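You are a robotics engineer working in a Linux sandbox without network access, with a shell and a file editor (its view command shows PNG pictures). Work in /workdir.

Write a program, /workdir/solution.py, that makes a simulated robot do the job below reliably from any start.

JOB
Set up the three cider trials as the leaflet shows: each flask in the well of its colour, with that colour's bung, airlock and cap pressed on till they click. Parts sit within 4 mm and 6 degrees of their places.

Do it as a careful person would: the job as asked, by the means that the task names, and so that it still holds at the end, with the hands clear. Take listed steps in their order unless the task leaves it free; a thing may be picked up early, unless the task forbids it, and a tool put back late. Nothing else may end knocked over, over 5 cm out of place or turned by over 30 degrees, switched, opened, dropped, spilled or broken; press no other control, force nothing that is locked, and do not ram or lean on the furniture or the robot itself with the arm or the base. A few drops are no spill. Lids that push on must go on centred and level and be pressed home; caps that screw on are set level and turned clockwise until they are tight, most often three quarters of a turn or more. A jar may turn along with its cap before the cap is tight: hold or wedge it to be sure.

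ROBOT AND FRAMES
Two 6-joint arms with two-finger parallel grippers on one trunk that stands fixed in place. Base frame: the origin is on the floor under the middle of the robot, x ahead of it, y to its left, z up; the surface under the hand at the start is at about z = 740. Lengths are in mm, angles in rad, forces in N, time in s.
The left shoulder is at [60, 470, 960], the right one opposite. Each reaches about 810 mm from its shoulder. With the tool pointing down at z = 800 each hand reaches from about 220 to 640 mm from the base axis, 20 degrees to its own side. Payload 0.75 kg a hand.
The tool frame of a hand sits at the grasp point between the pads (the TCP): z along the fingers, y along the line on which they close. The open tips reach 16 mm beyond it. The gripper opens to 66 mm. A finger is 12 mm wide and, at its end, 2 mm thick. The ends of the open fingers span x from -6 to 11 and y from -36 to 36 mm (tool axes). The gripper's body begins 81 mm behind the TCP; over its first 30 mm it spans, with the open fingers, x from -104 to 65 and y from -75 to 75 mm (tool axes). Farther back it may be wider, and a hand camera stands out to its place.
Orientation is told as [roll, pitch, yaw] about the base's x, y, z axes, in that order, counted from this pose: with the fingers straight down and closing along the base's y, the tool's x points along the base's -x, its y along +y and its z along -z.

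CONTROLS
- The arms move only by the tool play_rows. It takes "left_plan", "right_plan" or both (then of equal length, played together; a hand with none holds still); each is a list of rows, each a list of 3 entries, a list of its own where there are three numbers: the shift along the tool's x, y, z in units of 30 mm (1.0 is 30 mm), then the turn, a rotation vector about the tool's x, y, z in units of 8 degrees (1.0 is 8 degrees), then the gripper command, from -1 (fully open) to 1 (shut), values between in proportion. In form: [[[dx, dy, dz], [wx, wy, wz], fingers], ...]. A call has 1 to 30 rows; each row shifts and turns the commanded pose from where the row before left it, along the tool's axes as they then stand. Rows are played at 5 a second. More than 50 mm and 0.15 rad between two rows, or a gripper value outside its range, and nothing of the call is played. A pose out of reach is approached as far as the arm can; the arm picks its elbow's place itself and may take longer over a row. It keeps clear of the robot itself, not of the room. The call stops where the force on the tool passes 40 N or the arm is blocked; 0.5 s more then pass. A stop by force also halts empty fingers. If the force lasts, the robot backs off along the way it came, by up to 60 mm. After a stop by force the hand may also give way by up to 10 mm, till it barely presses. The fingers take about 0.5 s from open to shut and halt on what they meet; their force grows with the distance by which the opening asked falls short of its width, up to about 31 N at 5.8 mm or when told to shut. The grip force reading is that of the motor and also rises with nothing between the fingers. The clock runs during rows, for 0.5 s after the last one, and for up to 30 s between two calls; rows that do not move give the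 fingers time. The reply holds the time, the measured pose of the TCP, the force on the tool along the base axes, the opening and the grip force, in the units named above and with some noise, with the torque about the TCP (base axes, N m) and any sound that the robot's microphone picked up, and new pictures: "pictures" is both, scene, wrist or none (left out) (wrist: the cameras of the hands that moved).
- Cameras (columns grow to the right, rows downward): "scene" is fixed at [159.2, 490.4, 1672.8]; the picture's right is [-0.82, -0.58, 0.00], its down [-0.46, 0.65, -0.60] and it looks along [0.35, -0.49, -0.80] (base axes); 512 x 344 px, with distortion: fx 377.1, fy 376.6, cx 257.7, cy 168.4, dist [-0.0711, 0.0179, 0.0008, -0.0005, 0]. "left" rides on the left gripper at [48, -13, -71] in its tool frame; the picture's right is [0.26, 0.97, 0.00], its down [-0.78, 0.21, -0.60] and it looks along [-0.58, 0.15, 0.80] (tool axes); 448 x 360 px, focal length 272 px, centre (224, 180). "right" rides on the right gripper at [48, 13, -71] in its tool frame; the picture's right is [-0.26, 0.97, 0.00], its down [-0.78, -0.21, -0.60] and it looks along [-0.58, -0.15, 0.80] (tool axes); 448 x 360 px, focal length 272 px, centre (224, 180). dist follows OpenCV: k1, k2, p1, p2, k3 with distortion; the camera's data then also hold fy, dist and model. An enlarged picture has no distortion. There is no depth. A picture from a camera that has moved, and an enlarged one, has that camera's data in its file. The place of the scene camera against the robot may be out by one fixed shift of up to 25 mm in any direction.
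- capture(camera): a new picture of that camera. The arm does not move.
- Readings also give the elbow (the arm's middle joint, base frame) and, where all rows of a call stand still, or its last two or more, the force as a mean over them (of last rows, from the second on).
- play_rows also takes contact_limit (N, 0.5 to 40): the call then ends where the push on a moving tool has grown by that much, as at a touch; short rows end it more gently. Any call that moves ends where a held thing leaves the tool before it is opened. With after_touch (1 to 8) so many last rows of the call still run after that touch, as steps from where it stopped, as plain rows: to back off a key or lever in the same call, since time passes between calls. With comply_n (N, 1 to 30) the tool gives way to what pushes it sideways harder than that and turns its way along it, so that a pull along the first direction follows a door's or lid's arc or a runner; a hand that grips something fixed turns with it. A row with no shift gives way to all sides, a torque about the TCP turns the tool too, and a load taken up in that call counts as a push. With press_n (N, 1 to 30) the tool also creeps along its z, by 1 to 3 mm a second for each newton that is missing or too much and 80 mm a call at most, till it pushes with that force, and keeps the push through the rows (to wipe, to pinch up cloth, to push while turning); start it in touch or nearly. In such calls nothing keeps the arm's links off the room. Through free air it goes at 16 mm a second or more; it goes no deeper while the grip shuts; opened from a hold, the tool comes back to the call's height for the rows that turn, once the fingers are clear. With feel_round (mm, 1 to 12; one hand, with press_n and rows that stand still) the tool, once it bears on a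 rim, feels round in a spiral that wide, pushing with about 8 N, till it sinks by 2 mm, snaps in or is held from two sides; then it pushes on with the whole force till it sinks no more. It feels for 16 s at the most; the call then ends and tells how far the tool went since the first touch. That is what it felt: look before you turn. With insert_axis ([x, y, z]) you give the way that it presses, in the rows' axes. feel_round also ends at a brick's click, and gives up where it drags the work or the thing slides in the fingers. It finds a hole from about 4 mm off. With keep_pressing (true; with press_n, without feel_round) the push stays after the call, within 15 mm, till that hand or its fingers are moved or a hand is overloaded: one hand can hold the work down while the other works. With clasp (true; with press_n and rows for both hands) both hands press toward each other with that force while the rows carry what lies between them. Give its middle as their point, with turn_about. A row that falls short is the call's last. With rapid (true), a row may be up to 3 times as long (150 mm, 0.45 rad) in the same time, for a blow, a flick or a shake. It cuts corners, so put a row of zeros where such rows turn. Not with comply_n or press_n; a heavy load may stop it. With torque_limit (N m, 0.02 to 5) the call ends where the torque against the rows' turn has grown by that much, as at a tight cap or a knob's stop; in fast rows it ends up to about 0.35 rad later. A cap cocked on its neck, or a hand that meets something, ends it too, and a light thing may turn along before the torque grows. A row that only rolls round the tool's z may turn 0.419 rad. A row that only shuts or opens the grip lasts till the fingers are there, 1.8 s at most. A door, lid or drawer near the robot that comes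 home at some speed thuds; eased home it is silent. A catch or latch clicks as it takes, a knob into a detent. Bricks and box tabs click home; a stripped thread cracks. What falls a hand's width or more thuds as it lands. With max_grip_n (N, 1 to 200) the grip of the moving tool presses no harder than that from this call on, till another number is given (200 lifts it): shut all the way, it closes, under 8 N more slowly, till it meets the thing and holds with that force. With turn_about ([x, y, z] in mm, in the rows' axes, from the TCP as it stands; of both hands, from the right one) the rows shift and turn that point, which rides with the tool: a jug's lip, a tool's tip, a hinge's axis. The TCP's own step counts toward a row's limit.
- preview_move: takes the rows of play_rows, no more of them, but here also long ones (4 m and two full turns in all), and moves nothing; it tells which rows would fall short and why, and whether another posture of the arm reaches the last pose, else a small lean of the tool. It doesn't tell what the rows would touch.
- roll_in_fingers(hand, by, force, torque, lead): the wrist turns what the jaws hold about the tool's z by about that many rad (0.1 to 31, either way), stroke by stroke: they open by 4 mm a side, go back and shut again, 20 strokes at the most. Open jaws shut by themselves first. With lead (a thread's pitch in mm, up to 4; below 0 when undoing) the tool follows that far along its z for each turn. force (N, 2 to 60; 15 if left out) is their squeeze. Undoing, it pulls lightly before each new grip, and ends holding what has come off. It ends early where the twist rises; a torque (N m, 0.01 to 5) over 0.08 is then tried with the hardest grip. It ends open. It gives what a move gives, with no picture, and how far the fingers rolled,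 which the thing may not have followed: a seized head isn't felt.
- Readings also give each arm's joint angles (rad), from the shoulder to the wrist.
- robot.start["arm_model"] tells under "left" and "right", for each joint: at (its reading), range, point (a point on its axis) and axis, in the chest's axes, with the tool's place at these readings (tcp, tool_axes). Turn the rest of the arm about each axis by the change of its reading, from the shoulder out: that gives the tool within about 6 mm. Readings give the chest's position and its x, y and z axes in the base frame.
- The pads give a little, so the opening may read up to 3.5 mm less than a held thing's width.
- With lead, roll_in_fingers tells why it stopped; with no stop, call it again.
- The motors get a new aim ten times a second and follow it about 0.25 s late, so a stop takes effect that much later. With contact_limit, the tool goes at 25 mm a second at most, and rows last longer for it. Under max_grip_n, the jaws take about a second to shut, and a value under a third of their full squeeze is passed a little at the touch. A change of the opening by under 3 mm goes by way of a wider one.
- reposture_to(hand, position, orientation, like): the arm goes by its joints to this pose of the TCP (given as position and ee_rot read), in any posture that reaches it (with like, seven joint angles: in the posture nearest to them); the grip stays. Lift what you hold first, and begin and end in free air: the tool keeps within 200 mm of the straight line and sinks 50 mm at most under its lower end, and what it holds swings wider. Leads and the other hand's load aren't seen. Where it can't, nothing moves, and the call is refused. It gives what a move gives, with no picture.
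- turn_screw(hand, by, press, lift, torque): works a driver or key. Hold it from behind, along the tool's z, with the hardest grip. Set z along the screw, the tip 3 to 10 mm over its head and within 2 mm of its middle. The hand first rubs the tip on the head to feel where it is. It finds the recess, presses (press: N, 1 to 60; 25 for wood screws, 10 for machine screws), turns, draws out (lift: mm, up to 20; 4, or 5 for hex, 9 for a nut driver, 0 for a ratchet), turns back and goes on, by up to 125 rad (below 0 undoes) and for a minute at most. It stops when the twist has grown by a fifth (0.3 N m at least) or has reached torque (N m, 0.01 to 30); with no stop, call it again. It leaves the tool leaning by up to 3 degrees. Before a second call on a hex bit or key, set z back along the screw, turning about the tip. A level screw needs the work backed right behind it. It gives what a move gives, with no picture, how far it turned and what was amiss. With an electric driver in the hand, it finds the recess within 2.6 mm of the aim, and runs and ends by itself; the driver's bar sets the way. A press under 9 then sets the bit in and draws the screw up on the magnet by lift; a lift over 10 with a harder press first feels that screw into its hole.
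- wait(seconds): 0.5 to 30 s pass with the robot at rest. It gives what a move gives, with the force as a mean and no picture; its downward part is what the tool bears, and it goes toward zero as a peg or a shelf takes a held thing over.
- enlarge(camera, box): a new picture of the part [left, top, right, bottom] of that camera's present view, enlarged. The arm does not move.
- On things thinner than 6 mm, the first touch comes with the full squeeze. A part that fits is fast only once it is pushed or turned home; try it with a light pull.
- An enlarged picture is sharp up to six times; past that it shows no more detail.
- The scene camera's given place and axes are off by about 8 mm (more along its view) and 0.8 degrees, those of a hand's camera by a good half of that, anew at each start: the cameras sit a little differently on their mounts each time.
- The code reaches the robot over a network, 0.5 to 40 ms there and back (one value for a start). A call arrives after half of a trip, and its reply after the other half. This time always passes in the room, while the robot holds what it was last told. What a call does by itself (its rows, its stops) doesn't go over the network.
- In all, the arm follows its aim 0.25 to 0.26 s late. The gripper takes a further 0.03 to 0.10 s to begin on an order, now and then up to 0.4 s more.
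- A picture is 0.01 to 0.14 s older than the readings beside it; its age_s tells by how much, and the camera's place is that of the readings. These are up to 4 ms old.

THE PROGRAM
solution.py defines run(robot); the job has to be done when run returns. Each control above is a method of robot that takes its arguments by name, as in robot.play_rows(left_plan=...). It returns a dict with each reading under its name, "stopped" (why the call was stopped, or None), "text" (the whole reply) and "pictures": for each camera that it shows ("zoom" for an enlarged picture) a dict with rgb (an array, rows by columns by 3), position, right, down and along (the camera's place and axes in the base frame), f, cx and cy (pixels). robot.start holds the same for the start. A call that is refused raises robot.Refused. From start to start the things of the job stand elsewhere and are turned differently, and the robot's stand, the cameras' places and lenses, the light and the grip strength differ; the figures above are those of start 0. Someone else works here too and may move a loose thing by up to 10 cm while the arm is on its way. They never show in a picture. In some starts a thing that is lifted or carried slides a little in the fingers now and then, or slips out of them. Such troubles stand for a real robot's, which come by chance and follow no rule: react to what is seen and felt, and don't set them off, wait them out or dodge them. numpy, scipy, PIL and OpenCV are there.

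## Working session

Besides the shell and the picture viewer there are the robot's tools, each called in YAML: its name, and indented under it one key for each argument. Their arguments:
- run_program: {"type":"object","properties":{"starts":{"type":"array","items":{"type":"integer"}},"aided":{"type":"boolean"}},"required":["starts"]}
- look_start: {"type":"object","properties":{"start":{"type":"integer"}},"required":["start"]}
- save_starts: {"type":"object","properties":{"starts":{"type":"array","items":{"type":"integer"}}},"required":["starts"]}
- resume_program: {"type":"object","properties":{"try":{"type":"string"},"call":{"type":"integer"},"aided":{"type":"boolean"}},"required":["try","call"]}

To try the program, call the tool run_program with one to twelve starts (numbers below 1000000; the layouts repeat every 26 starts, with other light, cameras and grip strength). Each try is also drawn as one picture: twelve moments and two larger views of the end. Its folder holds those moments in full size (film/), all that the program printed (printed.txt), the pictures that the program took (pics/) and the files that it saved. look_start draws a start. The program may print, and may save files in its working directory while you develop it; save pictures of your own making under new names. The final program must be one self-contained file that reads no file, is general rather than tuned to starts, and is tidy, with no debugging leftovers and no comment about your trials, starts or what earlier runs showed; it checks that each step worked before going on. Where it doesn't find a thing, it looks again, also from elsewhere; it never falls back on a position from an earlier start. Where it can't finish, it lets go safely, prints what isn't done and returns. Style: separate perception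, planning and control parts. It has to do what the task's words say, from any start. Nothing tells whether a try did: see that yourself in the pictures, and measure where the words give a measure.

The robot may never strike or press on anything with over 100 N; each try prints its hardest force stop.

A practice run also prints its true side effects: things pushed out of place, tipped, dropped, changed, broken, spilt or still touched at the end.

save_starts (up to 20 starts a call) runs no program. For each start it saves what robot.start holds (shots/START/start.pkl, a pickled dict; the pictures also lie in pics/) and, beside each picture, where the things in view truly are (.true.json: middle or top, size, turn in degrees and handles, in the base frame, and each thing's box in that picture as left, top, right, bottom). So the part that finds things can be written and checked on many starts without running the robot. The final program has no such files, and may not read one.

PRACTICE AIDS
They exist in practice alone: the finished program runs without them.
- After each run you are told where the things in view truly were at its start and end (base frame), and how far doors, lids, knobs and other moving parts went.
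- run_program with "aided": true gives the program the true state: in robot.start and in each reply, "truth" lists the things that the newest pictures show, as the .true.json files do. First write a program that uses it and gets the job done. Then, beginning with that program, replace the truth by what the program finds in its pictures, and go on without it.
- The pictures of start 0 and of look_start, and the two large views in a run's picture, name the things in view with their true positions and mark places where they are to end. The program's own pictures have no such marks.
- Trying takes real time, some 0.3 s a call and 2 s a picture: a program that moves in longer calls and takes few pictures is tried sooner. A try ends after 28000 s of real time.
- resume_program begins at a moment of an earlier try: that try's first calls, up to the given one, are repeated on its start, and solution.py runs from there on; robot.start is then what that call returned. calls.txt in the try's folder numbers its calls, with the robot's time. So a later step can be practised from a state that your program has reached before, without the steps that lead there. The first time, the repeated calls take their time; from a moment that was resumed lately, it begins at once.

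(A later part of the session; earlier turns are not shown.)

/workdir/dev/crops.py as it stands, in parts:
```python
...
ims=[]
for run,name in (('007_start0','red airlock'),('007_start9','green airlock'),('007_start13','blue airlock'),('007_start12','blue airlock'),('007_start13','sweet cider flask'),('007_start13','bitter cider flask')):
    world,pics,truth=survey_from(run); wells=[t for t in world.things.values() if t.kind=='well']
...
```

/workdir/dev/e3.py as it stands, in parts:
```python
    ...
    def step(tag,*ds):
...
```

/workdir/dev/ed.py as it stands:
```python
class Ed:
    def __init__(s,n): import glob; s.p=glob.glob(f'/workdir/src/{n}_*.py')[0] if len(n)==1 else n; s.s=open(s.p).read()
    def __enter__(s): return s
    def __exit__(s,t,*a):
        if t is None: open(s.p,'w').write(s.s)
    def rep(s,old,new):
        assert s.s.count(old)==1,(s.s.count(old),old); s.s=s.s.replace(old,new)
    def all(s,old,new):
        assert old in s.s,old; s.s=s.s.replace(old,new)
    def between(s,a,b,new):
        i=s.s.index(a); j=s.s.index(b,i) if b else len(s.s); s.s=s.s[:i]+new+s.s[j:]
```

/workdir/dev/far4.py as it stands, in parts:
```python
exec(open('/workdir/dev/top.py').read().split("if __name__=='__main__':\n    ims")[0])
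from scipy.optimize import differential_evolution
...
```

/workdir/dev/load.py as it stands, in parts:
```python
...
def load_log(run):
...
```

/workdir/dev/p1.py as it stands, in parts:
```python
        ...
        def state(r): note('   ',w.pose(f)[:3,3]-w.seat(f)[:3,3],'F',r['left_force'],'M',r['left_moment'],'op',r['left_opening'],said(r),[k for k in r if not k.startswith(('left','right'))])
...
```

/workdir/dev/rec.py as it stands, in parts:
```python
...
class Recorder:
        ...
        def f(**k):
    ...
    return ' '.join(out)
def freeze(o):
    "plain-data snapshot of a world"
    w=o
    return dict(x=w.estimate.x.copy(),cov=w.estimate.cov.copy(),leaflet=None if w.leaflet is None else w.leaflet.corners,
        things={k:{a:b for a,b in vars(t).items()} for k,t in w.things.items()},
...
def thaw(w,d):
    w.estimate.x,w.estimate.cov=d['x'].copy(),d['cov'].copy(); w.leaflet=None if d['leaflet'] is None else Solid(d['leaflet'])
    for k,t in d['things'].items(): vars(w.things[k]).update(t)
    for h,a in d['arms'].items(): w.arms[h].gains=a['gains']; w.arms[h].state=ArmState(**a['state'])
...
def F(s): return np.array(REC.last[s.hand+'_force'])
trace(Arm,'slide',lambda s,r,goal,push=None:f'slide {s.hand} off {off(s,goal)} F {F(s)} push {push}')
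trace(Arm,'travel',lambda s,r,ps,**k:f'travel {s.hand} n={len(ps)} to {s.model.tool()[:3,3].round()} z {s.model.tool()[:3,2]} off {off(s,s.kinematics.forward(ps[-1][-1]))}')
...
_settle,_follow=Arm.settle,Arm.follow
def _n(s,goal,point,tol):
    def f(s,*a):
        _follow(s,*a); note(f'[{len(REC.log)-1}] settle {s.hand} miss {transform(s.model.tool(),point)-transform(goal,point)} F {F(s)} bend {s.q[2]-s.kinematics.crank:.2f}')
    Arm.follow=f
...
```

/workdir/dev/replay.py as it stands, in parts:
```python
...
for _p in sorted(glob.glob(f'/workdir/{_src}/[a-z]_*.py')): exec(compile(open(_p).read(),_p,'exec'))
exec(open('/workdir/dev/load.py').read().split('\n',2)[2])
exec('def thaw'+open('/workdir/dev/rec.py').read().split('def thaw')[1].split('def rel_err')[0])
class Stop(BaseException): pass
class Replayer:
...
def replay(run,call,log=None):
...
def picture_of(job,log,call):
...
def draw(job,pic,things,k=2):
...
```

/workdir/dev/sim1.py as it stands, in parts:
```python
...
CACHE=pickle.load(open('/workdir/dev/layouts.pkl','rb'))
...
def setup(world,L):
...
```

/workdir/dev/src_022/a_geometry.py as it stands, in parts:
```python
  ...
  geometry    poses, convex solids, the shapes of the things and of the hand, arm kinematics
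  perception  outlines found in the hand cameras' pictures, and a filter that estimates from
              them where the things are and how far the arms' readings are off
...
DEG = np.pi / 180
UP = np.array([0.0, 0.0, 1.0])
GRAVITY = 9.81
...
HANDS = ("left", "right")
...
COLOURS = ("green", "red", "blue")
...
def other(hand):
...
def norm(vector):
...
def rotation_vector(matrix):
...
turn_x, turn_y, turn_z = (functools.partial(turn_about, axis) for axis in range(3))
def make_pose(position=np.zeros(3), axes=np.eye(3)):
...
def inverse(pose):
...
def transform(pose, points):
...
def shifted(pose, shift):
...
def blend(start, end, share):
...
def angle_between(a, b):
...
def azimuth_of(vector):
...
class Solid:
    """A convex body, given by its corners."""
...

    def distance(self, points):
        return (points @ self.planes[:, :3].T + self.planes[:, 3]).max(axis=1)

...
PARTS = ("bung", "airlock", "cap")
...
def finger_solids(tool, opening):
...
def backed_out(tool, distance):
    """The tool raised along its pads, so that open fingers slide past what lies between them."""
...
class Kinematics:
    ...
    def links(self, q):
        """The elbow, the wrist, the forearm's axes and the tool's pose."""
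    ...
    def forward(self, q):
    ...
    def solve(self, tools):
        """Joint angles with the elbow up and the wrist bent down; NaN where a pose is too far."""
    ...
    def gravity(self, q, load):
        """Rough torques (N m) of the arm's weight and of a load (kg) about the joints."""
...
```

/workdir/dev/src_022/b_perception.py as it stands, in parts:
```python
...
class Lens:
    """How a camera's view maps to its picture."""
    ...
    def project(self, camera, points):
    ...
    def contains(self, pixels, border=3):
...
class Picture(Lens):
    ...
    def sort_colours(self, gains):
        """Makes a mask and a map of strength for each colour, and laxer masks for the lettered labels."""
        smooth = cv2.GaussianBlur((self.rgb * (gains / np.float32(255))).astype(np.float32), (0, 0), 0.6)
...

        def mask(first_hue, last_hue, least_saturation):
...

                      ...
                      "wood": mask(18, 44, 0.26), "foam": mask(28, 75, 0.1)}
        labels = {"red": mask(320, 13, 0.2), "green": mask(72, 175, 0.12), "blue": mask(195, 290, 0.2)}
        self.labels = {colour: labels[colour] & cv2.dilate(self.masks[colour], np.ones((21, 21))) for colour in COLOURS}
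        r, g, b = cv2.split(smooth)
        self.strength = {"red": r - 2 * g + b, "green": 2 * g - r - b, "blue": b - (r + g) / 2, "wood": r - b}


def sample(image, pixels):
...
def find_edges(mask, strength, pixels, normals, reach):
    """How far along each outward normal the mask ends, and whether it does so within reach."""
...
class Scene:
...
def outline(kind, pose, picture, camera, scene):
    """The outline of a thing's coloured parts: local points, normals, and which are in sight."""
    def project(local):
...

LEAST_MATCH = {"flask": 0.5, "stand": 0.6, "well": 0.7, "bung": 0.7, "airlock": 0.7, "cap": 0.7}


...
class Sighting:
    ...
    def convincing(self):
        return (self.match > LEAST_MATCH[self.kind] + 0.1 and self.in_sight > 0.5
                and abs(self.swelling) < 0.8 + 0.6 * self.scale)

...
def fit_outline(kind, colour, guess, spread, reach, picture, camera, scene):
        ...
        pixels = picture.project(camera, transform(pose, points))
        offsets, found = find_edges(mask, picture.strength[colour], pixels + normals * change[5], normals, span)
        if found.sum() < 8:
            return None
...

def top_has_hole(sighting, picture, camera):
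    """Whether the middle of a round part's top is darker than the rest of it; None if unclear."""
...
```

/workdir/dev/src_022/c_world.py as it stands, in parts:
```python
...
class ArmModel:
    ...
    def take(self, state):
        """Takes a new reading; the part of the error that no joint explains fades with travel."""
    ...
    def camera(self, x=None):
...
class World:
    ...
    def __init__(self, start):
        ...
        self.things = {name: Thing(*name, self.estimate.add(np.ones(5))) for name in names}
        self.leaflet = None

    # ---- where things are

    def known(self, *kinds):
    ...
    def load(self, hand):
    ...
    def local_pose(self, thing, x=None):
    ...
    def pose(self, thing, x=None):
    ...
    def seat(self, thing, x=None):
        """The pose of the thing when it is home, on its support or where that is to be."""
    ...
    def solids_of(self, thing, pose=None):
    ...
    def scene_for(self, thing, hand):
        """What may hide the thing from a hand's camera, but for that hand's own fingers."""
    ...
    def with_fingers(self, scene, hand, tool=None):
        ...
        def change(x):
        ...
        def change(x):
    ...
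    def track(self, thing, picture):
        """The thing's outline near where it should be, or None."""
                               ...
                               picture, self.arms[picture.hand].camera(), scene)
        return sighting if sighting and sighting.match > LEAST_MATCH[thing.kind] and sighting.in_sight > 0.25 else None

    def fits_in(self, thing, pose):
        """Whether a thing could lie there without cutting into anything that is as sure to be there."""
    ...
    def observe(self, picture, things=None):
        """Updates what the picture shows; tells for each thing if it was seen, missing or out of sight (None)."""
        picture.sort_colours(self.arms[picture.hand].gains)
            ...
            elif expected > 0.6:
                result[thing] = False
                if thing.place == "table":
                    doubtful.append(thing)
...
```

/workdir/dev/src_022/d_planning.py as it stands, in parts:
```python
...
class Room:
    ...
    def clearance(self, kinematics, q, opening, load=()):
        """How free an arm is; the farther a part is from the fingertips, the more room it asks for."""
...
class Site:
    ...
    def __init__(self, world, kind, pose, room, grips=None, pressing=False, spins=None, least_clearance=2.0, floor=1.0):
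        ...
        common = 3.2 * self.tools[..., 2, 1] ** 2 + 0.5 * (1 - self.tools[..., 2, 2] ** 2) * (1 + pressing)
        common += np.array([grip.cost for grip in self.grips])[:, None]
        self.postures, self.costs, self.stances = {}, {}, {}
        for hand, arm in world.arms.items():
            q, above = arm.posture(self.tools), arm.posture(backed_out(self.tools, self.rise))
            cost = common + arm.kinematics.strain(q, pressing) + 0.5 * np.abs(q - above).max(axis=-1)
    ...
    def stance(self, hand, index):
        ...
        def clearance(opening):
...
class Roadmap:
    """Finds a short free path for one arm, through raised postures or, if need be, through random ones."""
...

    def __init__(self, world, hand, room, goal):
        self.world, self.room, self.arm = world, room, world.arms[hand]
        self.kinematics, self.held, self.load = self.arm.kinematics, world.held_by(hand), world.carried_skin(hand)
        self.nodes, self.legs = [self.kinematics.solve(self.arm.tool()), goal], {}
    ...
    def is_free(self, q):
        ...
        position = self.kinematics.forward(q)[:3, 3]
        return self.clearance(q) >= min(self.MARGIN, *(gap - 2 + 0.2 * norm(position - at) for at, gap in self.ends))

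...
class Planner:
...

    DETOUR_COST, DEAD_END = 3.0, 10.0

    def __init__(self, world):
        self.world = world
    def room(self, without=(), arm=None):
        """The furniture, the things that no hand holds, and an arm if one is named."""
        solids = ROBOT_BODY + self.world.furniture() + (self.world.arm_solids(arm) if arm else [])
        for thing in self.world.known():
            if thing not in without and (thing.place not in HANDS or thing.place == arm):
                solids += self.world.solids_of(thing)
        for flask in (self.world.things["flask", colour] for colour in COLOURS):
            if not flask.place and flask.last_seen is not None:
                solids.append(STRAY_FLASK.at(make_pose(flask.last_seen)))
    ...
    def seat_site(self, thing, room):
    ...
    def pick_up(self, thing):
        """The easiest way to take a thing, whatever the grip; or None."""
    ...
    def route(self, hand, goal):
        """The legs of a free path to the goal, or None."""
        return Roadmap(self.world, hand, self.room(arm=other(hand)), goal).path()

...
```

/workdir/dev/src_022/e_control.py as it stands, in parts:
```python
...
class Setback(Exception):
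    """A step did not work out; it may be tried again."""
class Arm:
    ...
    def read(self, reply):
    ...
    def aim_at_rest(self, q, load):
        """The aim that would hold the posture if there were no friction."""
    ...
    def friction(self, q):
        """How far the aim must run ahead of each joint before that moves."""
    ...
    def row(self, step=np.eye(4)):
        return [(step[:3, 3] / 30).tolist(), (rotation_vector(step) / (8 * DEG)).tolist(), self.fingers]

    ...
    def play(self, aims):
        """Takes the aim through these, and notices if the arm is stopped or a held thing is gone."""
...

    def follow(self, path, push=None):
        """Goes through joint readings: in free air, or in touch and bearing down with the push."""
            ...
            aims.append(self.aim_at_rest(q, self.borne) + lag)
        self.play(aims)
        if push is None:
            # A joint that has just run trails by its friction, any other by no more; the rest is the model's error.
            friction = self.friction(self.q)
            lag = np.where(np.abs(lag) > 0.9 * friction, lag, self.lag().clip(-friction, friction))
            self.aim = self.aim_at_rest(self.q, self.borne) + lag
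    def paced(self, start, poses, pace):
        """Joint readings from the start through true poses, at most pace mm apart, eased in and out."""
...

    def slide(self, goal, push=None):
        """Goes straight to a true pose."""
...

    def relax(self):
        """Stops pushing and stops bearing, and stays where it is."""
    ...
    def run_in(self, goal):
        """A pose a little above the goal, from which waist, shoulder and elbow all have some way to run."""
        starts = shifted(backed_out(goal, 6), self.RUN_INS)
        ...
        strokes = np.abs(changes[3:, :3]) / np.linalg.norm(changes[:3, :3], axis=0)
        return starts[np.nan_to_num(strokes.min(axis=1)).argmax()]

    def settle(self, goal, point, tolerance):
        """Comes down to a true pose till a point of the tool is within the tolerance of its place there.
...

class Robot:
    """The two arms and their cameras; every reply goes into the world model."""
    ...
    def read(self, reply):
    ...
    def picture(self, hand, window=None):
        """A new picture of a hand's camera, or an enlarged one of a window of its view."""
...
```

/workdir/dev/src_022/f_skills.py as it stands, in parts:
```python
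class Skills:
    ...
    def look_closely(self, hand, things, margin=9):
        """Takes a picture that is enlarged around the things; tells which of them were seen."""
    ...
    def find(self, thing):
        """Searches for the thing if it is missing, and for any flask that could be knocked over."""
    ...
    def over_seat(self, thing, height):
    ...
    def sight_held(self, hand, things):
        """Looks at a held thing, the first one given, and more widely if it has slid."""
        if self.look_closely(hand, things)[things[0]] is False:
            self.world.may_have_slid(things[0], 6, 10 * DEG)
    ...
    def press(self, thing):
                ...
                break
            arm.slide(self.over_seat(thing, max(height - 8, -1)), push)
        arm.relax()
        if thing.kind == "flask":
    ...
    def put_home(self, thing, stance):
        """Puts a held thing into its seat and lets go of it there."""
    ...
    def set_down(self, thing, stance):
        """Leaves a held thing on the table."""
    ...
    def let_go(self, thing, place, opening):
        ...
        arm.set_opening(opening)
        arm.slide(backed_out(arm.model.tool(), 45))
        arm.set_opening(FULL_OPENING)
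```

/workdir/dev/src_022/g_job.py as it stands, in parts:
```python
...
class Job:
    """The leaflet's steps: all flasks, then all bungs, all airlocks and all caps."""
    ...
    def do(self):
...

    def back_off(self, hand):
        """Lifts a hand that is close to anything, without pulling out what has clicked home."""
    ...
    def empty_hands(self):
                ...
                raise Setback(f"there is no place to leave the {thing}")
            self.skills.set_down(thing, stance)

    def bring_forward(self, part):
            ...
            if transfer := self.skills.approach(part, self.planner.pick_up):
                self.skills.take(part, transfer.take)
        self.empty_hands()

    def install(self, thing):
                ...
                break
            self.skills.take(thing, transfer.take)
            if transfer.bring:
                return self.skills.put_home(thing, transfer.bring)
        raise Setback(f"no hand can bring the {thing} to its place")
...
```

View /workdir/dev/m.png

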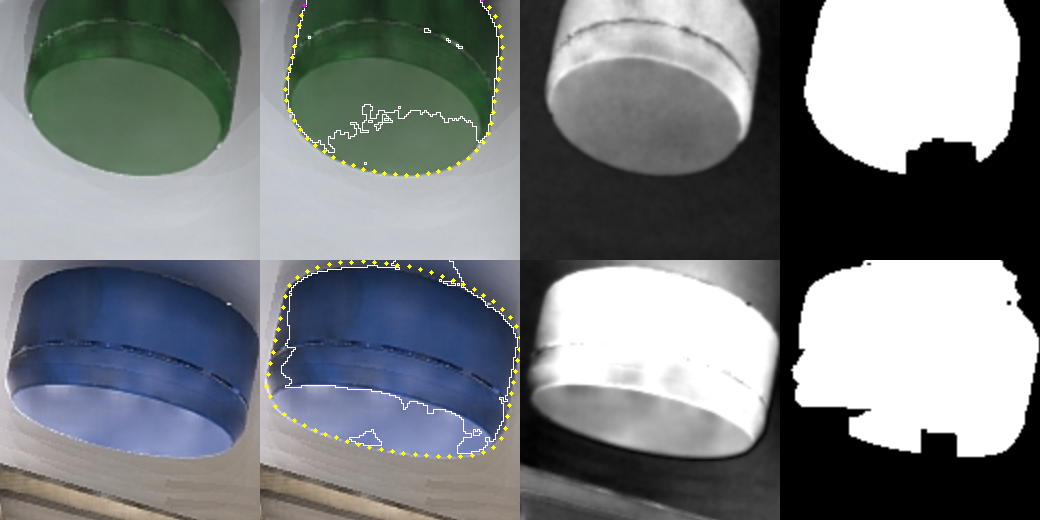

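```bash
cd /workdir; cat > /tmp/e.py <<'E'
exec(open('/workdir/dev/ed.py').read())
with Ed('b') as e:
    e.rep('''"""Makes a mask and a map of strength for each colour, and laxer masks for the lettered labels."""''','''"""Makes a mask and a map of strength for each colour, and paler masks for glare and lettered labels."""''')
    e.rep('''        labels = {"red": mask(320, 13, 0.2), "green": mask(72, 175, 0.12), "blue": mask(195, 290, 0.2)}
        self.labels = {colour: labels[colour] & cv2.dilate(self.masks[colour], np.ones((21, 21))) for colour in COLOURS}
''','''        self.pale = {"red": mask(320, 13, 0.2), "green": mask(72, 175, 0.12), "blue": mask(195, 290, 0.2)}
        self.labels = {name: pale & cv2.dilate(self.masks[name], np.ones((21, 21))) for name, pale in self.pale.items()}
''')
    e.rep('''        offsets, found = find_edges(mask, picture.strength[colour], pixels + normals * change[5], normals, span)
''','''        where = picture.strength[colour], pixels + normals * change[5], normals, span
        offsets, found = find_edges(mask, *where)
        if kind in ("bung", "cap"):
            pale_offsets, pale_found = find_edges(picture.pale[colour], *where)
            offsets, found = np.where(found, offsets, pale_offsets), found | pale_found
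''')
    e.rep('''def top_has_hole(''','''def shows_colour(kind, colour, pose, picture, camera, scene):
    """Whether the picture has a part's colour just inside most of the outline that it would have."""
    points, normals, in_sight = outline(kind, pose, picture, camera, scene)
    inside = picture.project(camera, transform(pose, points)) - 3 * normals
    return sample(picture.pale[colour], inside[in_sight]).mean() > 0.75


def top_has_hole(''')
with Ed('c') as e:
    e.rep('''    def fits_in(self, thing, pose):''','''    def seems_there(self, thing, picture):
        """Whether a part whose outline cannot be fitted shows its colour where it should be."""
        scene = self.with_fingers(self.scene_for(thing, picture.hand), picture.hand)
        return thing.kind in PARTS and shows_colour(thing.kind, thing.colour, self.pose(thing), picture,
                                                    self.arms[picture.hand].camera(), scene)

    def fits_in(self, thing, pose):''')
    e.rep('''                result[thing] = False
                if thing.place == "table":''','''                result[thing] = None if self.seems_there(thing, picture) else False
                if thing.place == "table":''')
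    e.rep("tells for each thing if it was seen, missing or out of sight (None).","tells for each thing if it was seen, missing or unclear (None).")
    e.rep('''        self.leaflet = None

    # ---- where''','''        self.leaflet = None
        self.mishaps = []

    # ---- where''')
with Ed('d') as e:
    e.rep('''        common += np.array([grip.cost for grip in self.grips])[:, None]
''','''        common += np.array([grip.cost for grip in self.grips])[:, None]
        for mishap in world.mishaps:
            common += 1.5 * np.all(np.abs(self.tools - mishap) < [0.3, 0.3, 0.3, 25], axis=(-1, -2))
''')
with Ed('e') as e:
    e.rep('''        return [(step[:3, 3] / 30).tolist(), (rotation_vector(step) / (8 * DEG)).tolist(), self.fingers]''',
          '''        return [(step[:3, 3] / 30).tolist(), (rotation_vector(step) / (8 * DEG)).round(8).tolist(), self.fingers]''')
    e.between('    def follow(self, path','        self.play(aims)\n','''    def without_turn(self, aims):
        """The aims with the wrist where they have it, but with the tool's axes as they are commanded now."""
        axes = self.kinematics.forward(self.aim)[:3, :3]
        wrists = self.kinematics.links(np.array(aims))[1]
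        return self.kinematics.solve(make_pose(wrists + self.kinematics.hand * axes[:, 2], axes))

    def follow(self, path, push=None, turning=True):
        """Goes through joint readings: in free air, or in touch and bearing down with the push."""
        lag, aims = self.lag(), []
        self.borne = self.world.load(self.hand) - (push or 0) / GRAVITY
        for before, q in zip([self.q, *path], path):
            lag = np.clip(lag + 6 * (q - before), -self.friction(q), self.friction(q))
            aims.append(self.aim_at_rest(q, self.borne) + lag)
''')
    e.rep('        self.play(aims)\n','        self.play(aims if turning else self.without_turn(aims))\n')
    e.rep('''            lag = np.where(np.abs(lag) > 0.9 * friction, lag, self.lag().clip(-friction, friction))''',
          '''            lag = np.where(np.abs(lag) > 0.9 * friction, lag, self.lag().clip(-friction, friction))''')
    e.between('    def slide(self','    def relax','''    def slide(self, goal, push=None, turning=True):
        """Goes straight to a true pose."""
        start = self.model.tool()
        count = int(norm(goal[:3, 3] - start[:3, 3]) / 25) + 1
        poses = [blend(start, goal, (i + 1) / count) for i in range(count)]
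        self.follow(self.paced(self.q, poses, pace=12), push, turning)

    def back_out(self, distance):
        """Raises the open hand along its pads."""
        self.get_to(backed_out(self.model.tool(), distance))

    def rise(self, height):
        self.get_to(shifted(self.model.tool(), UP * height))

    def get_to(self, goal):
        """Slides to a pose, and once more if a push that was left over has used up much of the way."""
        self.slide(goal)
        if norm(goal[:3, 3] - self.model.tool()[:3, 3]) > 12:
            self.slide(goal)

''')
    e.between('    def settle(self','class Robot','''    def unturned(self, goal, point):
        """The tool with its axes as they are, and with one of its points where the goal has it."""
        tool = self.model.tool()
        return shifted(tool, transform(goal, point) - transform(tool, point))

    def settle(self, goal, point, tolerance):
        """Comes down to a true pose till a point of the tool is within the tolerance of its place there.

        Shifts repeat far better than turns do. Each try takes the same run-in, so that friction holds
        the joints back alike and the miss can be made good.
        """
        run_in = self.run_in(goal)
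        if norm(rotation_vector(goal @ inverse(self.model.tool()))) > 2 * DEG:
            self.slide(shifted(goal, run_in))
        for attempt in range(4):
            end = self.unturned(goal, point)
            path = self.paced(self.q, [shifted(end, run_in)], pace=12)
            path += path[-1:] + self.paced(path[-1], [shifted(end, 0.35 * run_in)], pace=12)
            self.follow(path + self.paced(path[-1], [end], pace=12), turning=False)
            miss = transform(goal, point) - transform(self.model.tool(), point)
            if norm(miss / tolerance) < 1 or attempt and miss[2] < -5:
                break
        if norm(miss / tolerance) > 2.5:
            raise Setback(f"the {self.hand} hand does not get where it is sent")


''')
    e.rep('''"""A pose a little above the goal, from which waist, shoulder and elbow all have some way to run."""''','''"""The shift to a pose a little above the goal, from which waist, shoulder and elbow all have to run."""''')
    e.rep('''        return starts[np.nan_to_num(strokes.min(axis=1)).argmax()]''','''        return starts[np.nan_to_num(strokes.min(axis=1)).argmax(), :3, 3] - goal[:3, 3]''')
with Ed('f') as e:
    e.rep('''        if self.look_closely(hand, things)[things[0]] is False:''','''        if not self.look_closely(hand, things)[things[0]]:''')
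    e.rep('''            arm.slide(self.over_seat(thing, max(height - 8, -1)), push)
''','''            goal = self.over_seat(thing, max(height - 8, -1))
            if push == 0:
                arm.slide(arm.unturned(goal, self.world.local_pose(thing)[:3, 3]), push, turning=False)
            else:
                arm.slide(goal, push)
''')
    e.rep('''        arm.slide(backed_out(arm.model.tool(), 45))''','''        arm.back_out(45)''')
with Ed('g') as e:
    e.rep('''                self.skills.take(part, transfer.take)
''','''                self.attempt(self.skills.take, part, transfer.take)
''')
    e.rep('''            self.skills.take(thing, transfer.take)
''','''            self.attempt(self.skills.take, thing, transfer.take)
''')
    e.rep('self.skills.put_home(thing, transfer.bring)','self.attempt(self.skills.put_home, thing, transfer.bring)')
    e.rep('self.skills.set_down(thing, stance)','self.attempt(self.skills.set_down, thing, stance)')
    e.rep('''    def back_off(self''','''    def attempt(self, skill, thing, stance):
        """Uses a skill in a stance; if that goes wrong, later plans will rather choose another one."""
        try:
            skill(thing, stance)
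        except Setback:
            self.world.mishaps.append(stance.tool)
            raise

    def back_off(self''')
with Ed('/workdir/dev/rec.py') as e:
    e.rep("lambda s,r,goal,push=None:f'slide","lambda s,r,goal,push=None,**k:f'slide")
    e.rep("""    def f(s,*a):
        _follow(s,*a);""","""    def f(s,*a,**k):
        _follow(s,*a,**k);""")
    e.rep("    return dict(x=w.estimate.x.copy(),","    return dict(mishaps=list(w.mishaps),x=w.estimate.x.copy(),")
    e.rep("    for k,t in d['things'].items(): vars","    w.mishaps=list(d.get('mishaps',[]))\n    for k,t in d['things'].items(): vars")
E
python /tmp/e.py; cat dev/top.py; sed -n 425,436p runs/022_start10/notes.txt >/dev/null; awk -v a=418 -v b=436 'match($0,/^\[[0-9]+\]/){n=substr($0,2,RLENGTH-2)+0} n>=a&&n<=b' runs/022_start10/notes.txt | cut -c1-230; grep -n -B12 "no free path" runs/022_start*/notes.txt | cut -c1-220
```

```text
# top view of a layout's model, optionally with a hand
exec(open('/workdir/dev/sim1.py').read().split("if __name__")[0])
def top(w,extra=(),k=0.8,title=''):
    im=np.full((int(700*k),int(1100*k),3),200,np.uint8)
    P=lambda p:np.column_stack([(650-p[:,1])*k,(900-p[:,0])*k]).astype(np.int32)
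    def poly(c,col,fill=True):
        h=cv2.convexHull(P(c)); (cv2.fillConvexPoly(im,h,col) if fill else cv2.polylines(im,[h],True,col))
    for s in w.furniture(): poly(s.corners,(150,170,190))
    C=dict(red=(0,0,220),green=(0,160,0),blue=(220,80,0),wood=(80,140,190))
    for t in w.known():
        for s in w.solids_of(t): poly(s.corners,C[t.colour],t.kind!='flask')
    for s in extra: poly(s.corners,(0,0,0),False)
    for h in HANDS: cv2.circle(im,tuple(P(w.arms[h].kinematics.shoulder[None])[0].tolist()),int(742*k),(90,90,90))
    cv2.putText(im,title,(5,20),0,0.7,(0,0,0),2); return im
if __name__=='__main__':
    ims=[]
    for n in map(int,sys.argv[1:]):
        job=Job(F()); setup(job.world,CACHE[n]); ims.append(top(job.world,k=0.55,title=str(n)))
    ims+=[ims[0]*0]*(-len(ims)%3); cv2.imwrite('/workdir/dev/m.png',np.vstack([np.hstack(ims[i:i+3]) for i in range(0,len(ims),3)]))
[419] slide right off [-0.67 -0.55 -1.02] [-0.04  0.09 -0.31] F [0.3 0.8 1.2] push None
[421] settle right miss [-0.97 -1.06 -0.3 ] F [-0.9 -4.   2.3] bend 1.05
[422] open right 0 -> 37.5
[423] slide right off [-0.31  0.69 -0.88] [-0.08  0.2  -0.2 ] F [ 0.7  0.3 -1.7] push None
put_home green cap cost 0.40 open 66 z [ 0.35  0.36 -0.87]
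[424] travel right n=2 to [ 496.    9. 1010.] z [ 0.35  0.36 -0.86] off [-1.26  2.24  1.69] [-0.03 -0.52  0.39]
[425] close right green cap=True  green cap: est-true [3.4  6.46 0.32] tilt est 1.5 true 0 over seat [-0.88  1.89 42.17] true rel [-2.  1. 78.] est rel [-0.76  2.01 78.17]
[426] slide right off [-0.2  -0.98  3.08] [ 0.22  0.18 -0.25] F [5.8 5.6 1.3] push None
[427] travel left n=1 to [370. 116. 963.] z [ 0.35 -0.35 -0.87] off [-0.86  2.25 -2.5 ] [ 0.34  0.06 -0.08]
[428] around left gw+ rw+ bw+ gf+ rf+ bf+ gb+ rb+ bb+ gc+
[429] close left green cap=True | green bung=True  green cap: est-true [ 4.03  4.61 -0.36] tilt est 1.4 true 2 over seat [ 0.8  -2.76 29.57] true rel [-1. -2. 66.] est rel [ 0.63 -2.87 65.57]
[430] travel left n=3 to [ 517.  107. 1027.] z [-0.18 -0.69 -0.7 ] off [ 1.08 -2.83  3.92] [-0.26  0.08  0.14]
[431] around left bf+ gb+ gc-
[432] close left green cap=False | green bung=True  green cap: est-true [4.25 5.14 0.3 ] tilt est 1.5 true 2 over seat [ 1.03 -3.34 30.24] true rel [-1. -3. 66.] est rel [ 0.86 -3.45 66.23]
[433] close left green cap=True | green bung=True  green cap: est-true [ 2.61 -0.41 -4.1 ] tilt est 10.8 true 2 over seat [ 0.08 -7.83 25.97] true rel [-1. -3. 66.] est rel [-0.87 -8.97 61.83]
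[433] SETBACK in put_home: the right hand cannot reach that far
[434] slide right off [-0.62  0.35 -2.94] [-0.16  0.21 -0.21] F [-5.3 -6.  -2.1] push None
=== install green cap t=808s
CHECKPOINT 434_green_cap after call 434
set_down green cap at [360. -30. 740.]
[435] travel right n=2 to [361. -19. 805.] z [ 0.2   0.32 -0.93] off [-2.04  4.07  1.6 ] [ 0.23 -0.47  0.49]
[436] close right green cap=True  green cap: est-true [3.69 4.09 0.12] tilt est 7.0 true 9 over seat [-137.2   -28.4  -161.88] true rel [-138.  -26. -126.] est rel [-136.79  -27.48 -125.94]
runs/022_start9/notes.txt-188-[181] close left red flask=True  red flask: est-true [8.39 0.15 0.22] tilt est 0.0 true 0 over seat [-235.77 -289.57   -9.43]
runs/022_start9/notes.txt-189-take red flask left cost 2.16 widths [36 36] sq True q [-1.27  0.93  0.85  0.05  0.74 -0.08] open 66 at [ 267. -180.  740.] z [ 0.2  -0.54 -0.82]
runs/022_start9/notes.txt-190-[182] open left 66 -> 65.7
runs/022_start9/notes.txt-191-[183] travel left n=3 to [ 269. -182.  903.] z [ 0.2  -0.54 -0.82] off [ 0.65 -0.75  1.37] [ 0.16 -0.2  -0.  ]
runs/022_start9/notes.txt-192-[184] slide left off [ 0.12 -1.57  0.25] [-0.2   0.01 -0.08] F [ 0.7 -0.3  0.8] push None
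runs/022_start9/notes.txt-193-[185] settle left miss [-0.33  0.36  1.91] F [-1.5  3.4  0.8] bend 0.68
runs/022_start9/notes.txt-194-[186] settle left miss [ 0.89  0.86 -2.88] F [-1.4  6.4  1.3] bend 0.67
runs/022_start9/notes.txt-195-[187] settle left miss [-1.16 -1.1   0.17] F [-2.1  6.   0.7] bend 0.66
runs/022_start9/notes.txt-196-[188] open left 0 -> 34.2
runs/022_start9/notes.txt-197-[189] slide left off [ 2.12 -0.7   1.75] [-0.34 -0.39  0.07] F [ 3.4 -7.6 -6.7] push None
runs/022_start9/notes.txt-198-[190] slide left off [-0.59  0.36 -1.91] [-0.03  0.13  0.2 ] F [ 0.4 -1.  -7.5] push None
runs/022_start9/notes.txt-199-put_home red flask cost 0.56 open 66 z [ 0.46 -0.35 -0.82]
runs/022_start9/notes.txt:200:[190] SETBACK in put_home: the left hand has no free path
--
runs/022_start9/notes.txt-561-[498] slide left off [0.89 0.94 2.27] [ 0.01 -0.21  0.06] F [ 2.7 -2.   0.4] push 0
runs/022_start9/notes.txt-562-[499] slide left off [0.62 0.48 2.23] [-0.1  -0.16 -0.02] F [ 0.4 -0.5  2.1] push 2
runs/022_start9/notes.txt-563-[500] slide left off [0.45 0.44 2.24] [-0.04 -0.13 -0.  ] F [-1.6  2.5  6.7] push 4
runs/022_start9/notes.txt-564-[501] heard snap stopped None
runs/022_start9/notes.txt-565-[501] slide left off [1.04 0.36 1.58] [0.05 0.08 0.1 ] F [-1.3  2.4  8.1] push 7
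runs/022_start9/notes.txt-566-[502] relax left F [ 1.3 -2.3 -1.4]
runs/022_start9/notes.txt-567-press red cap True [ 0.49  0.24 -1.12]
runs/022_start9/notes.txt-568-[503] open left 66 -> 65.6
runs/022_start9/notes.txt-569-[504] slide left off [ 0.27  0.27 -1.42] [0.17 0.23 0.17] F [-7.   5.4 -2.8] push None
runs/022_start9/notes.txt-570-[505] open left 66 -> 65.6
runs/022_start9/notes.txt-571-[506] travel left n=1 to [ 329.  499. 1057.] z [-0. -0. -1.] off [-1.02 -0.6  -2.55] [-0.28  0.22  0.09]
runs/022_start9/notes.txt-572-[507] travel right n=1 to [ 326. -498. 1053.] z [-0.  0. -1.] off [-4.4   2.39 -6.75] [ 0.18  0.04 -0.29]
runs/022_start9/notes.txt:573:END 1042s cpu 122s 508 calls; relay ga | 80:the left hand does not get where it is sent | relay bc | relay ra | relay rf | 190:the left hand has no free path | relay rf | 431:no hand can bri
```

```bash
cd /workdir; cat > dev/old.py <<'E'
# old(run, call, src): the state before that call (by the run's own code) thawed into the present code
import os
exec(open('/workdir/dev/replay.py').read())
exec('def freeze'+open('/workdir/dev/rec.py').read().split('def freeze')[1].split('def thaw')[0].replace('list(w.mishaps)',"list(getattr(w,'mishaps',[]))"))
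_NS={}
def old(run,call,src,log=None):
    if src not in _NS:
        os.environ['SRC']=src; ns=_NS[src]={'__name__':'__main__'}; exec(open('/workdir/dev/replay.py').read(),ns)
    j,log=_NS[src]['replay'](run,call,log)
    job=Job(Replayer(log,call-1,10**6)); thaw(job.world,freeze(j.world))
    for h,a in j.skills.arms.items(): b=job.skills.arms[h]; b.aim,b.fingers,b.borne=a.aim,a.fingers,a.borne
    return job,log
E
cat > /tmp/g.py <<'E'
exec(open('/workdir/dev/old.py').read())
ims=[]
for run,call,th in (('022_start6',460,('cap','green')),('022_start10',519,('cap','blue')),('022_start10',431,('cap','green')),('022_start10',432,('cap','green'))):
    job,log=old(run,call,'dev/src_022'); w=job.world; t=w.things[th]; pic=picture_of(job,log,call)
    ims.append(draw(job,pic,[t],k=1)); s=w.track(t,pic); p0=w.pose(t)
    print(run,call,s and (s.match,s.in_sight,s.swelling),w.seems_there(t,pic),w.observe(pic,[t]).values(),w.pose(t)[:3,3]-p0[:3,3],angle_between(w.pose(t)[:3,2],UP)/DEG)
cv2.imwrite('/workdir/dev/m.png',np.hstack(ims[2:]))
job,log=old('022_start9',190,'dev/src_022'); w=job.world; job.skills.robot.read(log[190][2]); t=w.things['flask','red']
pl=job.planner; seat=pl.seat_site(t,pl.room(without=[t]))
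print(w.arms['left'].state.q,w.arms['right'].tool()[:3,3],w.pose(t)[:3,3], w.seat(t)[:3,3])
tool=make_pose(w.seat(t)[:3,3]+UP*52.5,turn_z(azimuth_of([.46,-.35])-azimuth_of([.2,-.54]))@w.pose(t)[:3,:3])@inverse(w.local_pose(t)); k=w.arms['left'].kinematics; g=k.solve(tool); print(g,k.gravity(g,.5),k.gravity(w.arms['left'].state.q,.5))
r=Roadmap(w,'left',pl.room(arm='right'),g); print([e[1] for e in r.ends]); print(r.path() is not None,len(r.nodes),len(r.legs),sum(l is not None for l in r.legs.values()))
for q in r.nodes[:14]: print(k.forward(q)[:3,3].round(),k.gravity(q,.5)[1].round(1))
for x in w.known('flask'): print(x,w.pose(x)[:3,3].round())
E
python /tmp/g.py
```

```text
022_start6 460 (np.float64(1.0), np.float64(0.703125), np.float64(-0.1486384366373799)) True dict_values([True]) [-0.01  0.06 -0.01] 0.035056746765565305
022_start10 519 (np.float64(0.921875), np.float64(1.0), np.float64(-0.4806043828241023)) True dict_values([True]) [ 0.06 -0.05 -0.01] 0.07619953640807228
022_start10 431 None False dict_values([False]) [0. 0. 0.] 1.4979218602343658
022_start10 432 (np.float64(0.7254901960784313), np.float64(0.796875), np.float64(-0.25863646079803077)) False dict_values([True]) [-1.61  1.14  0.1 ] 1.6358824341389144
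[-1.29  0.75  1.03  0.07  0.78 -0.03] [ 330.16 -497.81 1059.05] [ 248.34 -159.28  788.04] [503.17 109.67 749.65]
[-0.69  0.44  1.54  0.05  0.55 -0.08] [ 0.    9.68  5.39 -0.04  0.93  0.  ] [ 0.   11.49  5.63 -0.07  0.88  0.  ]
[np.float64(9.930641723424145), np.float64(29.168308116589458)]
False 26 25 0
[ 249. -161.  910.] 11.6
[505. 108. 924.] 9.7
[ 249. -161.  990.] 11.5
[ 238. -123. 1110.] 10.7
[405. -46. 990.] 10.6
[ 405.  -46. 1050.] 10.6
[ 405.  -46. 1110.] 10.8
[505. 108. 990.] 9.6
[ 505.  108. 1050.] 9.5
[ 505.  108. 1110.] 9.6
[407. -73. 982.] 11.2
[386. -49. 973.] 10.5
[542. 181. 959.] 9.4
[ 540.  108. 1037.] 10.2
green flask [503.   1. 750.]
red flask [ 248. -159.  788.]
blue flask [313. -96. 741.]
```

View /workdir/dev/m.png

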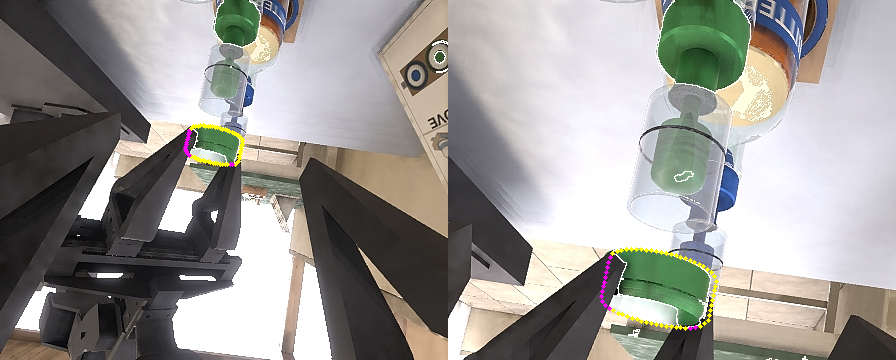

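```bash
cd /workdir; cat > /tmp/e.py <<'E'
exec(open('/workdir/dev/ed.py').read())
with Ed('b') as e:
    e.rep('''LEAST_MATCH = {"flask": 0.5, "stand": 0.6, "well": 0.7, "bung": 0.7, "airlock": 0.7, "cap": 0.7}
''','''# The share of an outline that must lie on edges: for a thing that is expected there, and for a new find.
MATCH_TO_TRACK = {"flask": 0.5, "stand": 0.6, "well": 0.7, "bung": 0.62, "airlock": 0.68, "cap": 0.58}
MATCH_TO_FIND = {"flask": 0.6, "stand": 0.7, "well": 0.8, "bung": 0.8, "airlock": 0.8, "cap": 0.8}
''')
    e.rep("self.match > LEAST_MATCH[self.kind] + 0.1 and","self.match > MATCH_TO_FIND[self.kind] and")
with Ed('c') as e:
    e.rep('''        return sighting if sighting and sighting.match > LEAST_MATCH[thing.kind] and sighting.in_sight > 0.25 else None''',
    '''        good = sighting and sighting.match > MATCH_TO_TRACK[thing.kind] and sighting.in_sight > 0.25
        return sighting if good else None''')
with Ed('d') as e:
    e.rep('''    def __init__(self, world, hand, room, goal):
        self.world, self.room, self.arm = world, room, world.arms[hand]
''','''    def __init__(self, world, hand, room, goal, tight_way):
        self.world, self.room, self.arm, self.tight_way = world, room, world.arms[hand], tight_way
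''')
    e.rep('''        return self.clearance(q) >= min(self.MARGIN, *(gap - 2 + 0.2 * norm(position - at) for at, gap in self.ends))''',
    '''        needs = (gap - 2 + 0.2 * max(norm(position - at) - self.tight_way, 0) for at, gap in self.ends)
        return self.clearance(q) >= min(self.MARGIN, *needs)''')
    e.rep('''        return Roadmap(self.world, hand, self.room(arm=other(hand)), goal).path()''',
    '''        room = self.room(arm=other(hand))
        return Roadmap(self.world, hand, room, goal, 0).path() or Roadmap(self.world, hand, room, goal, 70).path()''')
E
python /tmp/e.py; cat > /tmp/v.py <<'E'
exec(open('/workdir/dev/top.py').read().split("if __name__=='__main__':\n    ims")[0])
ims=[]
for n,key in ((0,('airlock','red')),(9,('airlock','red')),(12,('airlock','green')),(16,('airlock','red')),(20,('airlock','red'))):
    job=Job(F()); w=job.world; setup(w,CACHE[n]); th=w.things[key]; s=job.planner.pick_up(th).take
    k=1.6; im=top(w,finger_solids(s.tool,s.opening),k=k); c=w.pose(th)[:3,3]; u,v=int((650-c[1])*k),int((900-c[0])*k)
    im=np.pad(im,((200,200),(200,200),(0,0)))[v:v+400,u:u+400].copy(); cv2.putText(im,str(n),(5,20),0,.7,(0,0,0),2); ims.append(im)
ims.append(ims[0]*0); cv2.imwrite('/workdir/dev/m.png',np.vstack([np.hstack(ims[:3]),np.hstack(ims[3:])]))
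E
OMP_NUM_THREADS=1 python /tmp/v.py
```

```text
(no output)
```

View /workdir/dev/m.png

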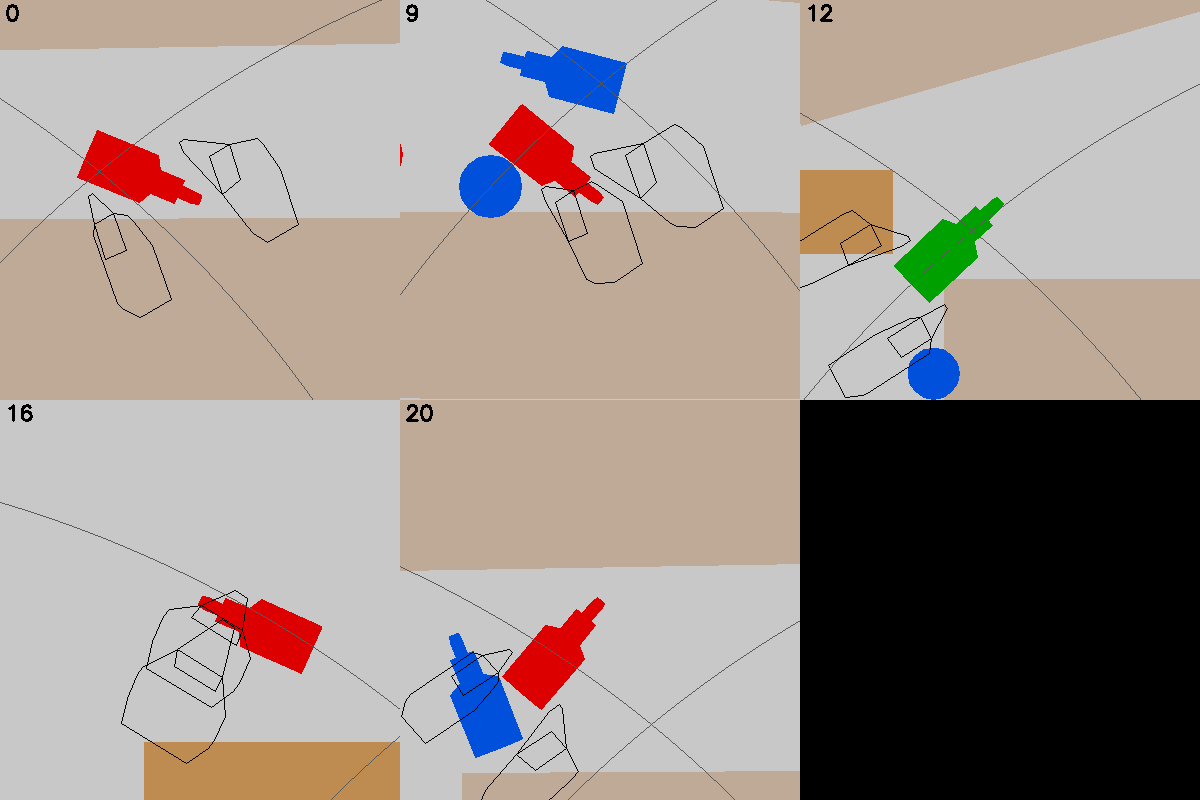

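```bash
cd /workdir; cat > /tmp/e.py <<'E'
exec(open('/workdir/dev/ed.py').read())
with Ed('a') as e:
    e.rep('''    def distance(self, points):''','''    def grown(self, margin):
        return Solid(self.corners, self.planes - [0, 0, 0, margin])

    def distance(self, points):''')
with Ed('d') as e:
    e.rep('''            if thing not in without and (thing.place not in HANDS or thing.place == arm):
                solids += self.world.solids_of(thing)
''','''            if thing not in without and (thing.place not in HANDS or thing.place == arm):
                rolls = thing.kind == "airlock" and thing.place == "table"
                solids += [solid.grown(self.ROLLING_MARGIN * rolls) for solid in self.world.solids_of(thing)]
''')
    e.rep('''    DETOUR_COST, DEAD_END = 3.0, 10.0
''','''    DETOUR_COST, DEAD_END = 3.0, 10.0
    ROLLING_MARGIN = 5.0
''')
    e.rep('''"""The furniture, the things that no hand holds, and an arm if one is named."""''','''"""The furniture, the things that no hand holds, and an arm if one is named. Airlocks roll off at a touch."""''')
E
python /tmp/e.py; ls runs | tr '\n' ' '; (OMP_NUM_THREADS=1 python dev/sim1.py 9 0 &  OMP_NUM_THREADS=1 python dev/sim1.py 20 12; wait)
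```

```text
002_start1 004_start14 005_start0 006_start0 007_start0 007_start12 007_start13 007_start16 007_start17 007_start2 007_start20 007_start23 007_start3 007_start5 007_start8 007_start9 008_start14 009_start14 010_start14 011_start14 012_start14 013_start1 013_start14 013_start4 013_start7 014_start14 015_start14 016_start14 017_start14 018_start14 019_start0 019_start16 019_start2 019_start9 020_start14 021_start14 022_start10 022_start16 022_start6 022_start9 The three trials are set up.
20 61s 340 2171 bbL0.1>T0.0 gaL0.1>T0.5 baL2.6[w32]>T0.4 raL1.2[w32]>T0.8 gfR0.4>1.2 rfR0.1>T0.4 rfL0.2>0.9 bfR0.2>0.3 gbR0.1>0.9 rbL0.1>0.8 bbR0.1>0.5 gaL0.4>0.7 raL0.3>0.8 baR0.5>1.0 gcR0.5>0.5 rcL0.6>0.4 bcR0.2>0.4
The three trials are set up.
9 114s 338 2242 gaL0.0>T0.5 raR6.7[w16]>T0.6 bcL5.6[w39]>T0.2 baL6.6[w16]>T0.4 gfR0.5>0.7 rfR0.1>T0.1 rfL3.7 (drag)>1.1 bfR0.1>0.1 gbL0.6>0.9 rbL1.5>0.7 bbL0.8>1.2 gaL0.4>0.7 raL0.9>1.0 baL0.4>0.7 (noview1) gcR0.4>0.4 rcL0.1>0.2 bcR0.2>0.2
The three trials are set up.
12 76s 327 2133 gbL0.0>T0.0 baR0.8>T0.3 raL3.0[w16]>T0.1 gaL4.5[w32]>T0.6 gfR0.1>0.2 rfR0.8>0.9 bfR0.1>0.1 gbR0.1>0.6 rbR0.2>1.1 bbR0.0>0.5 gaR0.8>1.0 raL0.3>0.7 baR0.4>1.1 gcR0.1>0.2 rcL0.9>0.7 bcR0.1>0.1
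The three trials are set up.
0 44s 336 2190 gaL0.1>T0.1 baL0.2>T0.1 bcL1.8>T0.7 raR10.1[w32]>T1.5 gfR0.2>1.0 rfR0.1>T0.1 rfL0.2>0.8 bfR0.1>0.2 gbL0.8>1.2 rbL0.1>0.8 bbR0.1>0.5 gaL0.3>0.7 raR0.5>0.8 baR0.8>1.0 gcL1.0>0.8 rcL0.6>0.4 bcR0.1>0.2
```

```bash
cd /workdir; cat > /tmp/v.py <<'E'
exec(open('/workdir/dev/load.py').read())
log=load_log('007_start12'); ims=[]
for i,(n,k,r) in enumerate(log):
    for cam,p in (r.get('pictures') or {}).items():
        if cam=='scene': continue
        for t in r.get('truth') or []:
            if t['name']=='blue airlock':
                C=make_pose(p['position'],np.column_stack([p['right'],p['down'],p['along']])); px=Lens(p).project(C,np.array(t['centre'],float))
                if Lens(p).contains(px,20):
                    u,v=px.astype(int); im=np.pad(p['rgb'][...,::-1],((60,60),(60,60),(0,0)))[v:v+120,u:u+120]; im=cv2.resize(im,None,fx=2.5,fy=2.5,interpolation=cv2.INTER_CUBIC)
                    d=np.array(t['centre'])-p['position']; cv2.putText(im,f'{i} {cam} el{np.arcsin(-d[2]/norm(d))/DEG:.0f} d{norm(d):.0f}',(3,15),0,.5,(0,0,255),1); ims.append(im); last=t
print(last,len(ims)); ims=ims[:8]; ims+=[ims[0]*0]*(-len(ims)%4); cv2.imwrite('/workdir/dev/m.png',np.vstack([np.hstack(ims[i:i+4]) for i in range(0,len(ims),4)]))
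import json
for n in range(26):
    f=glob.glob(f'/workdir/shots/{n}/pics/*scene*.true.json') or glob.glob(f'/workdir/shots/{n}/*scene*.true.json')
    T=json.load(open(f[0])); T=T if isinstance(T,list) else T.get('things',T)
    odd=[(t['name'],t['centre'],t.get('tilt')) for t in T if (t['name'].endswith(' airlock') and (abs(t['tilt']-90)>4 or abs(t['centre'][2]-756)>3)) or (t['name'].split()[-1] in('cap','bung','flask') and t['tilt']>4)]
    print(n,len(T),odd)
E
python /tmp/v.py
```

```text
{'name': 'blue airlock', 'centre': [544.0, 24.0, 784.0], 'size': [32.0, 31.0, 76.0], 'yaw': 173.0, 'tilt': 0, 'foot_top_z': [746.0, 822.0]} 8
0 13 []
1 14 []
2 14 []
3 13 []
4 13 [('blue airlock', [603.0, 340.0, 776.0], 90)]
5 14 []
6 12 []
7 13 []
8 12 []
9 12 []
10 12 []
11 13 []
12 12 [('blue airlock', [544.0, 24.0, 784.0], 0)]
13 12 []
14 13 []
15 14 [('blue airlock', [542.0, 327.0, 760.0], 97)]
16 14 []
17 13 []
18 14 []
19 13 []
20 13 []
21 12 []
22 13 []
23 12 []
24 13 []
25 14 []
```

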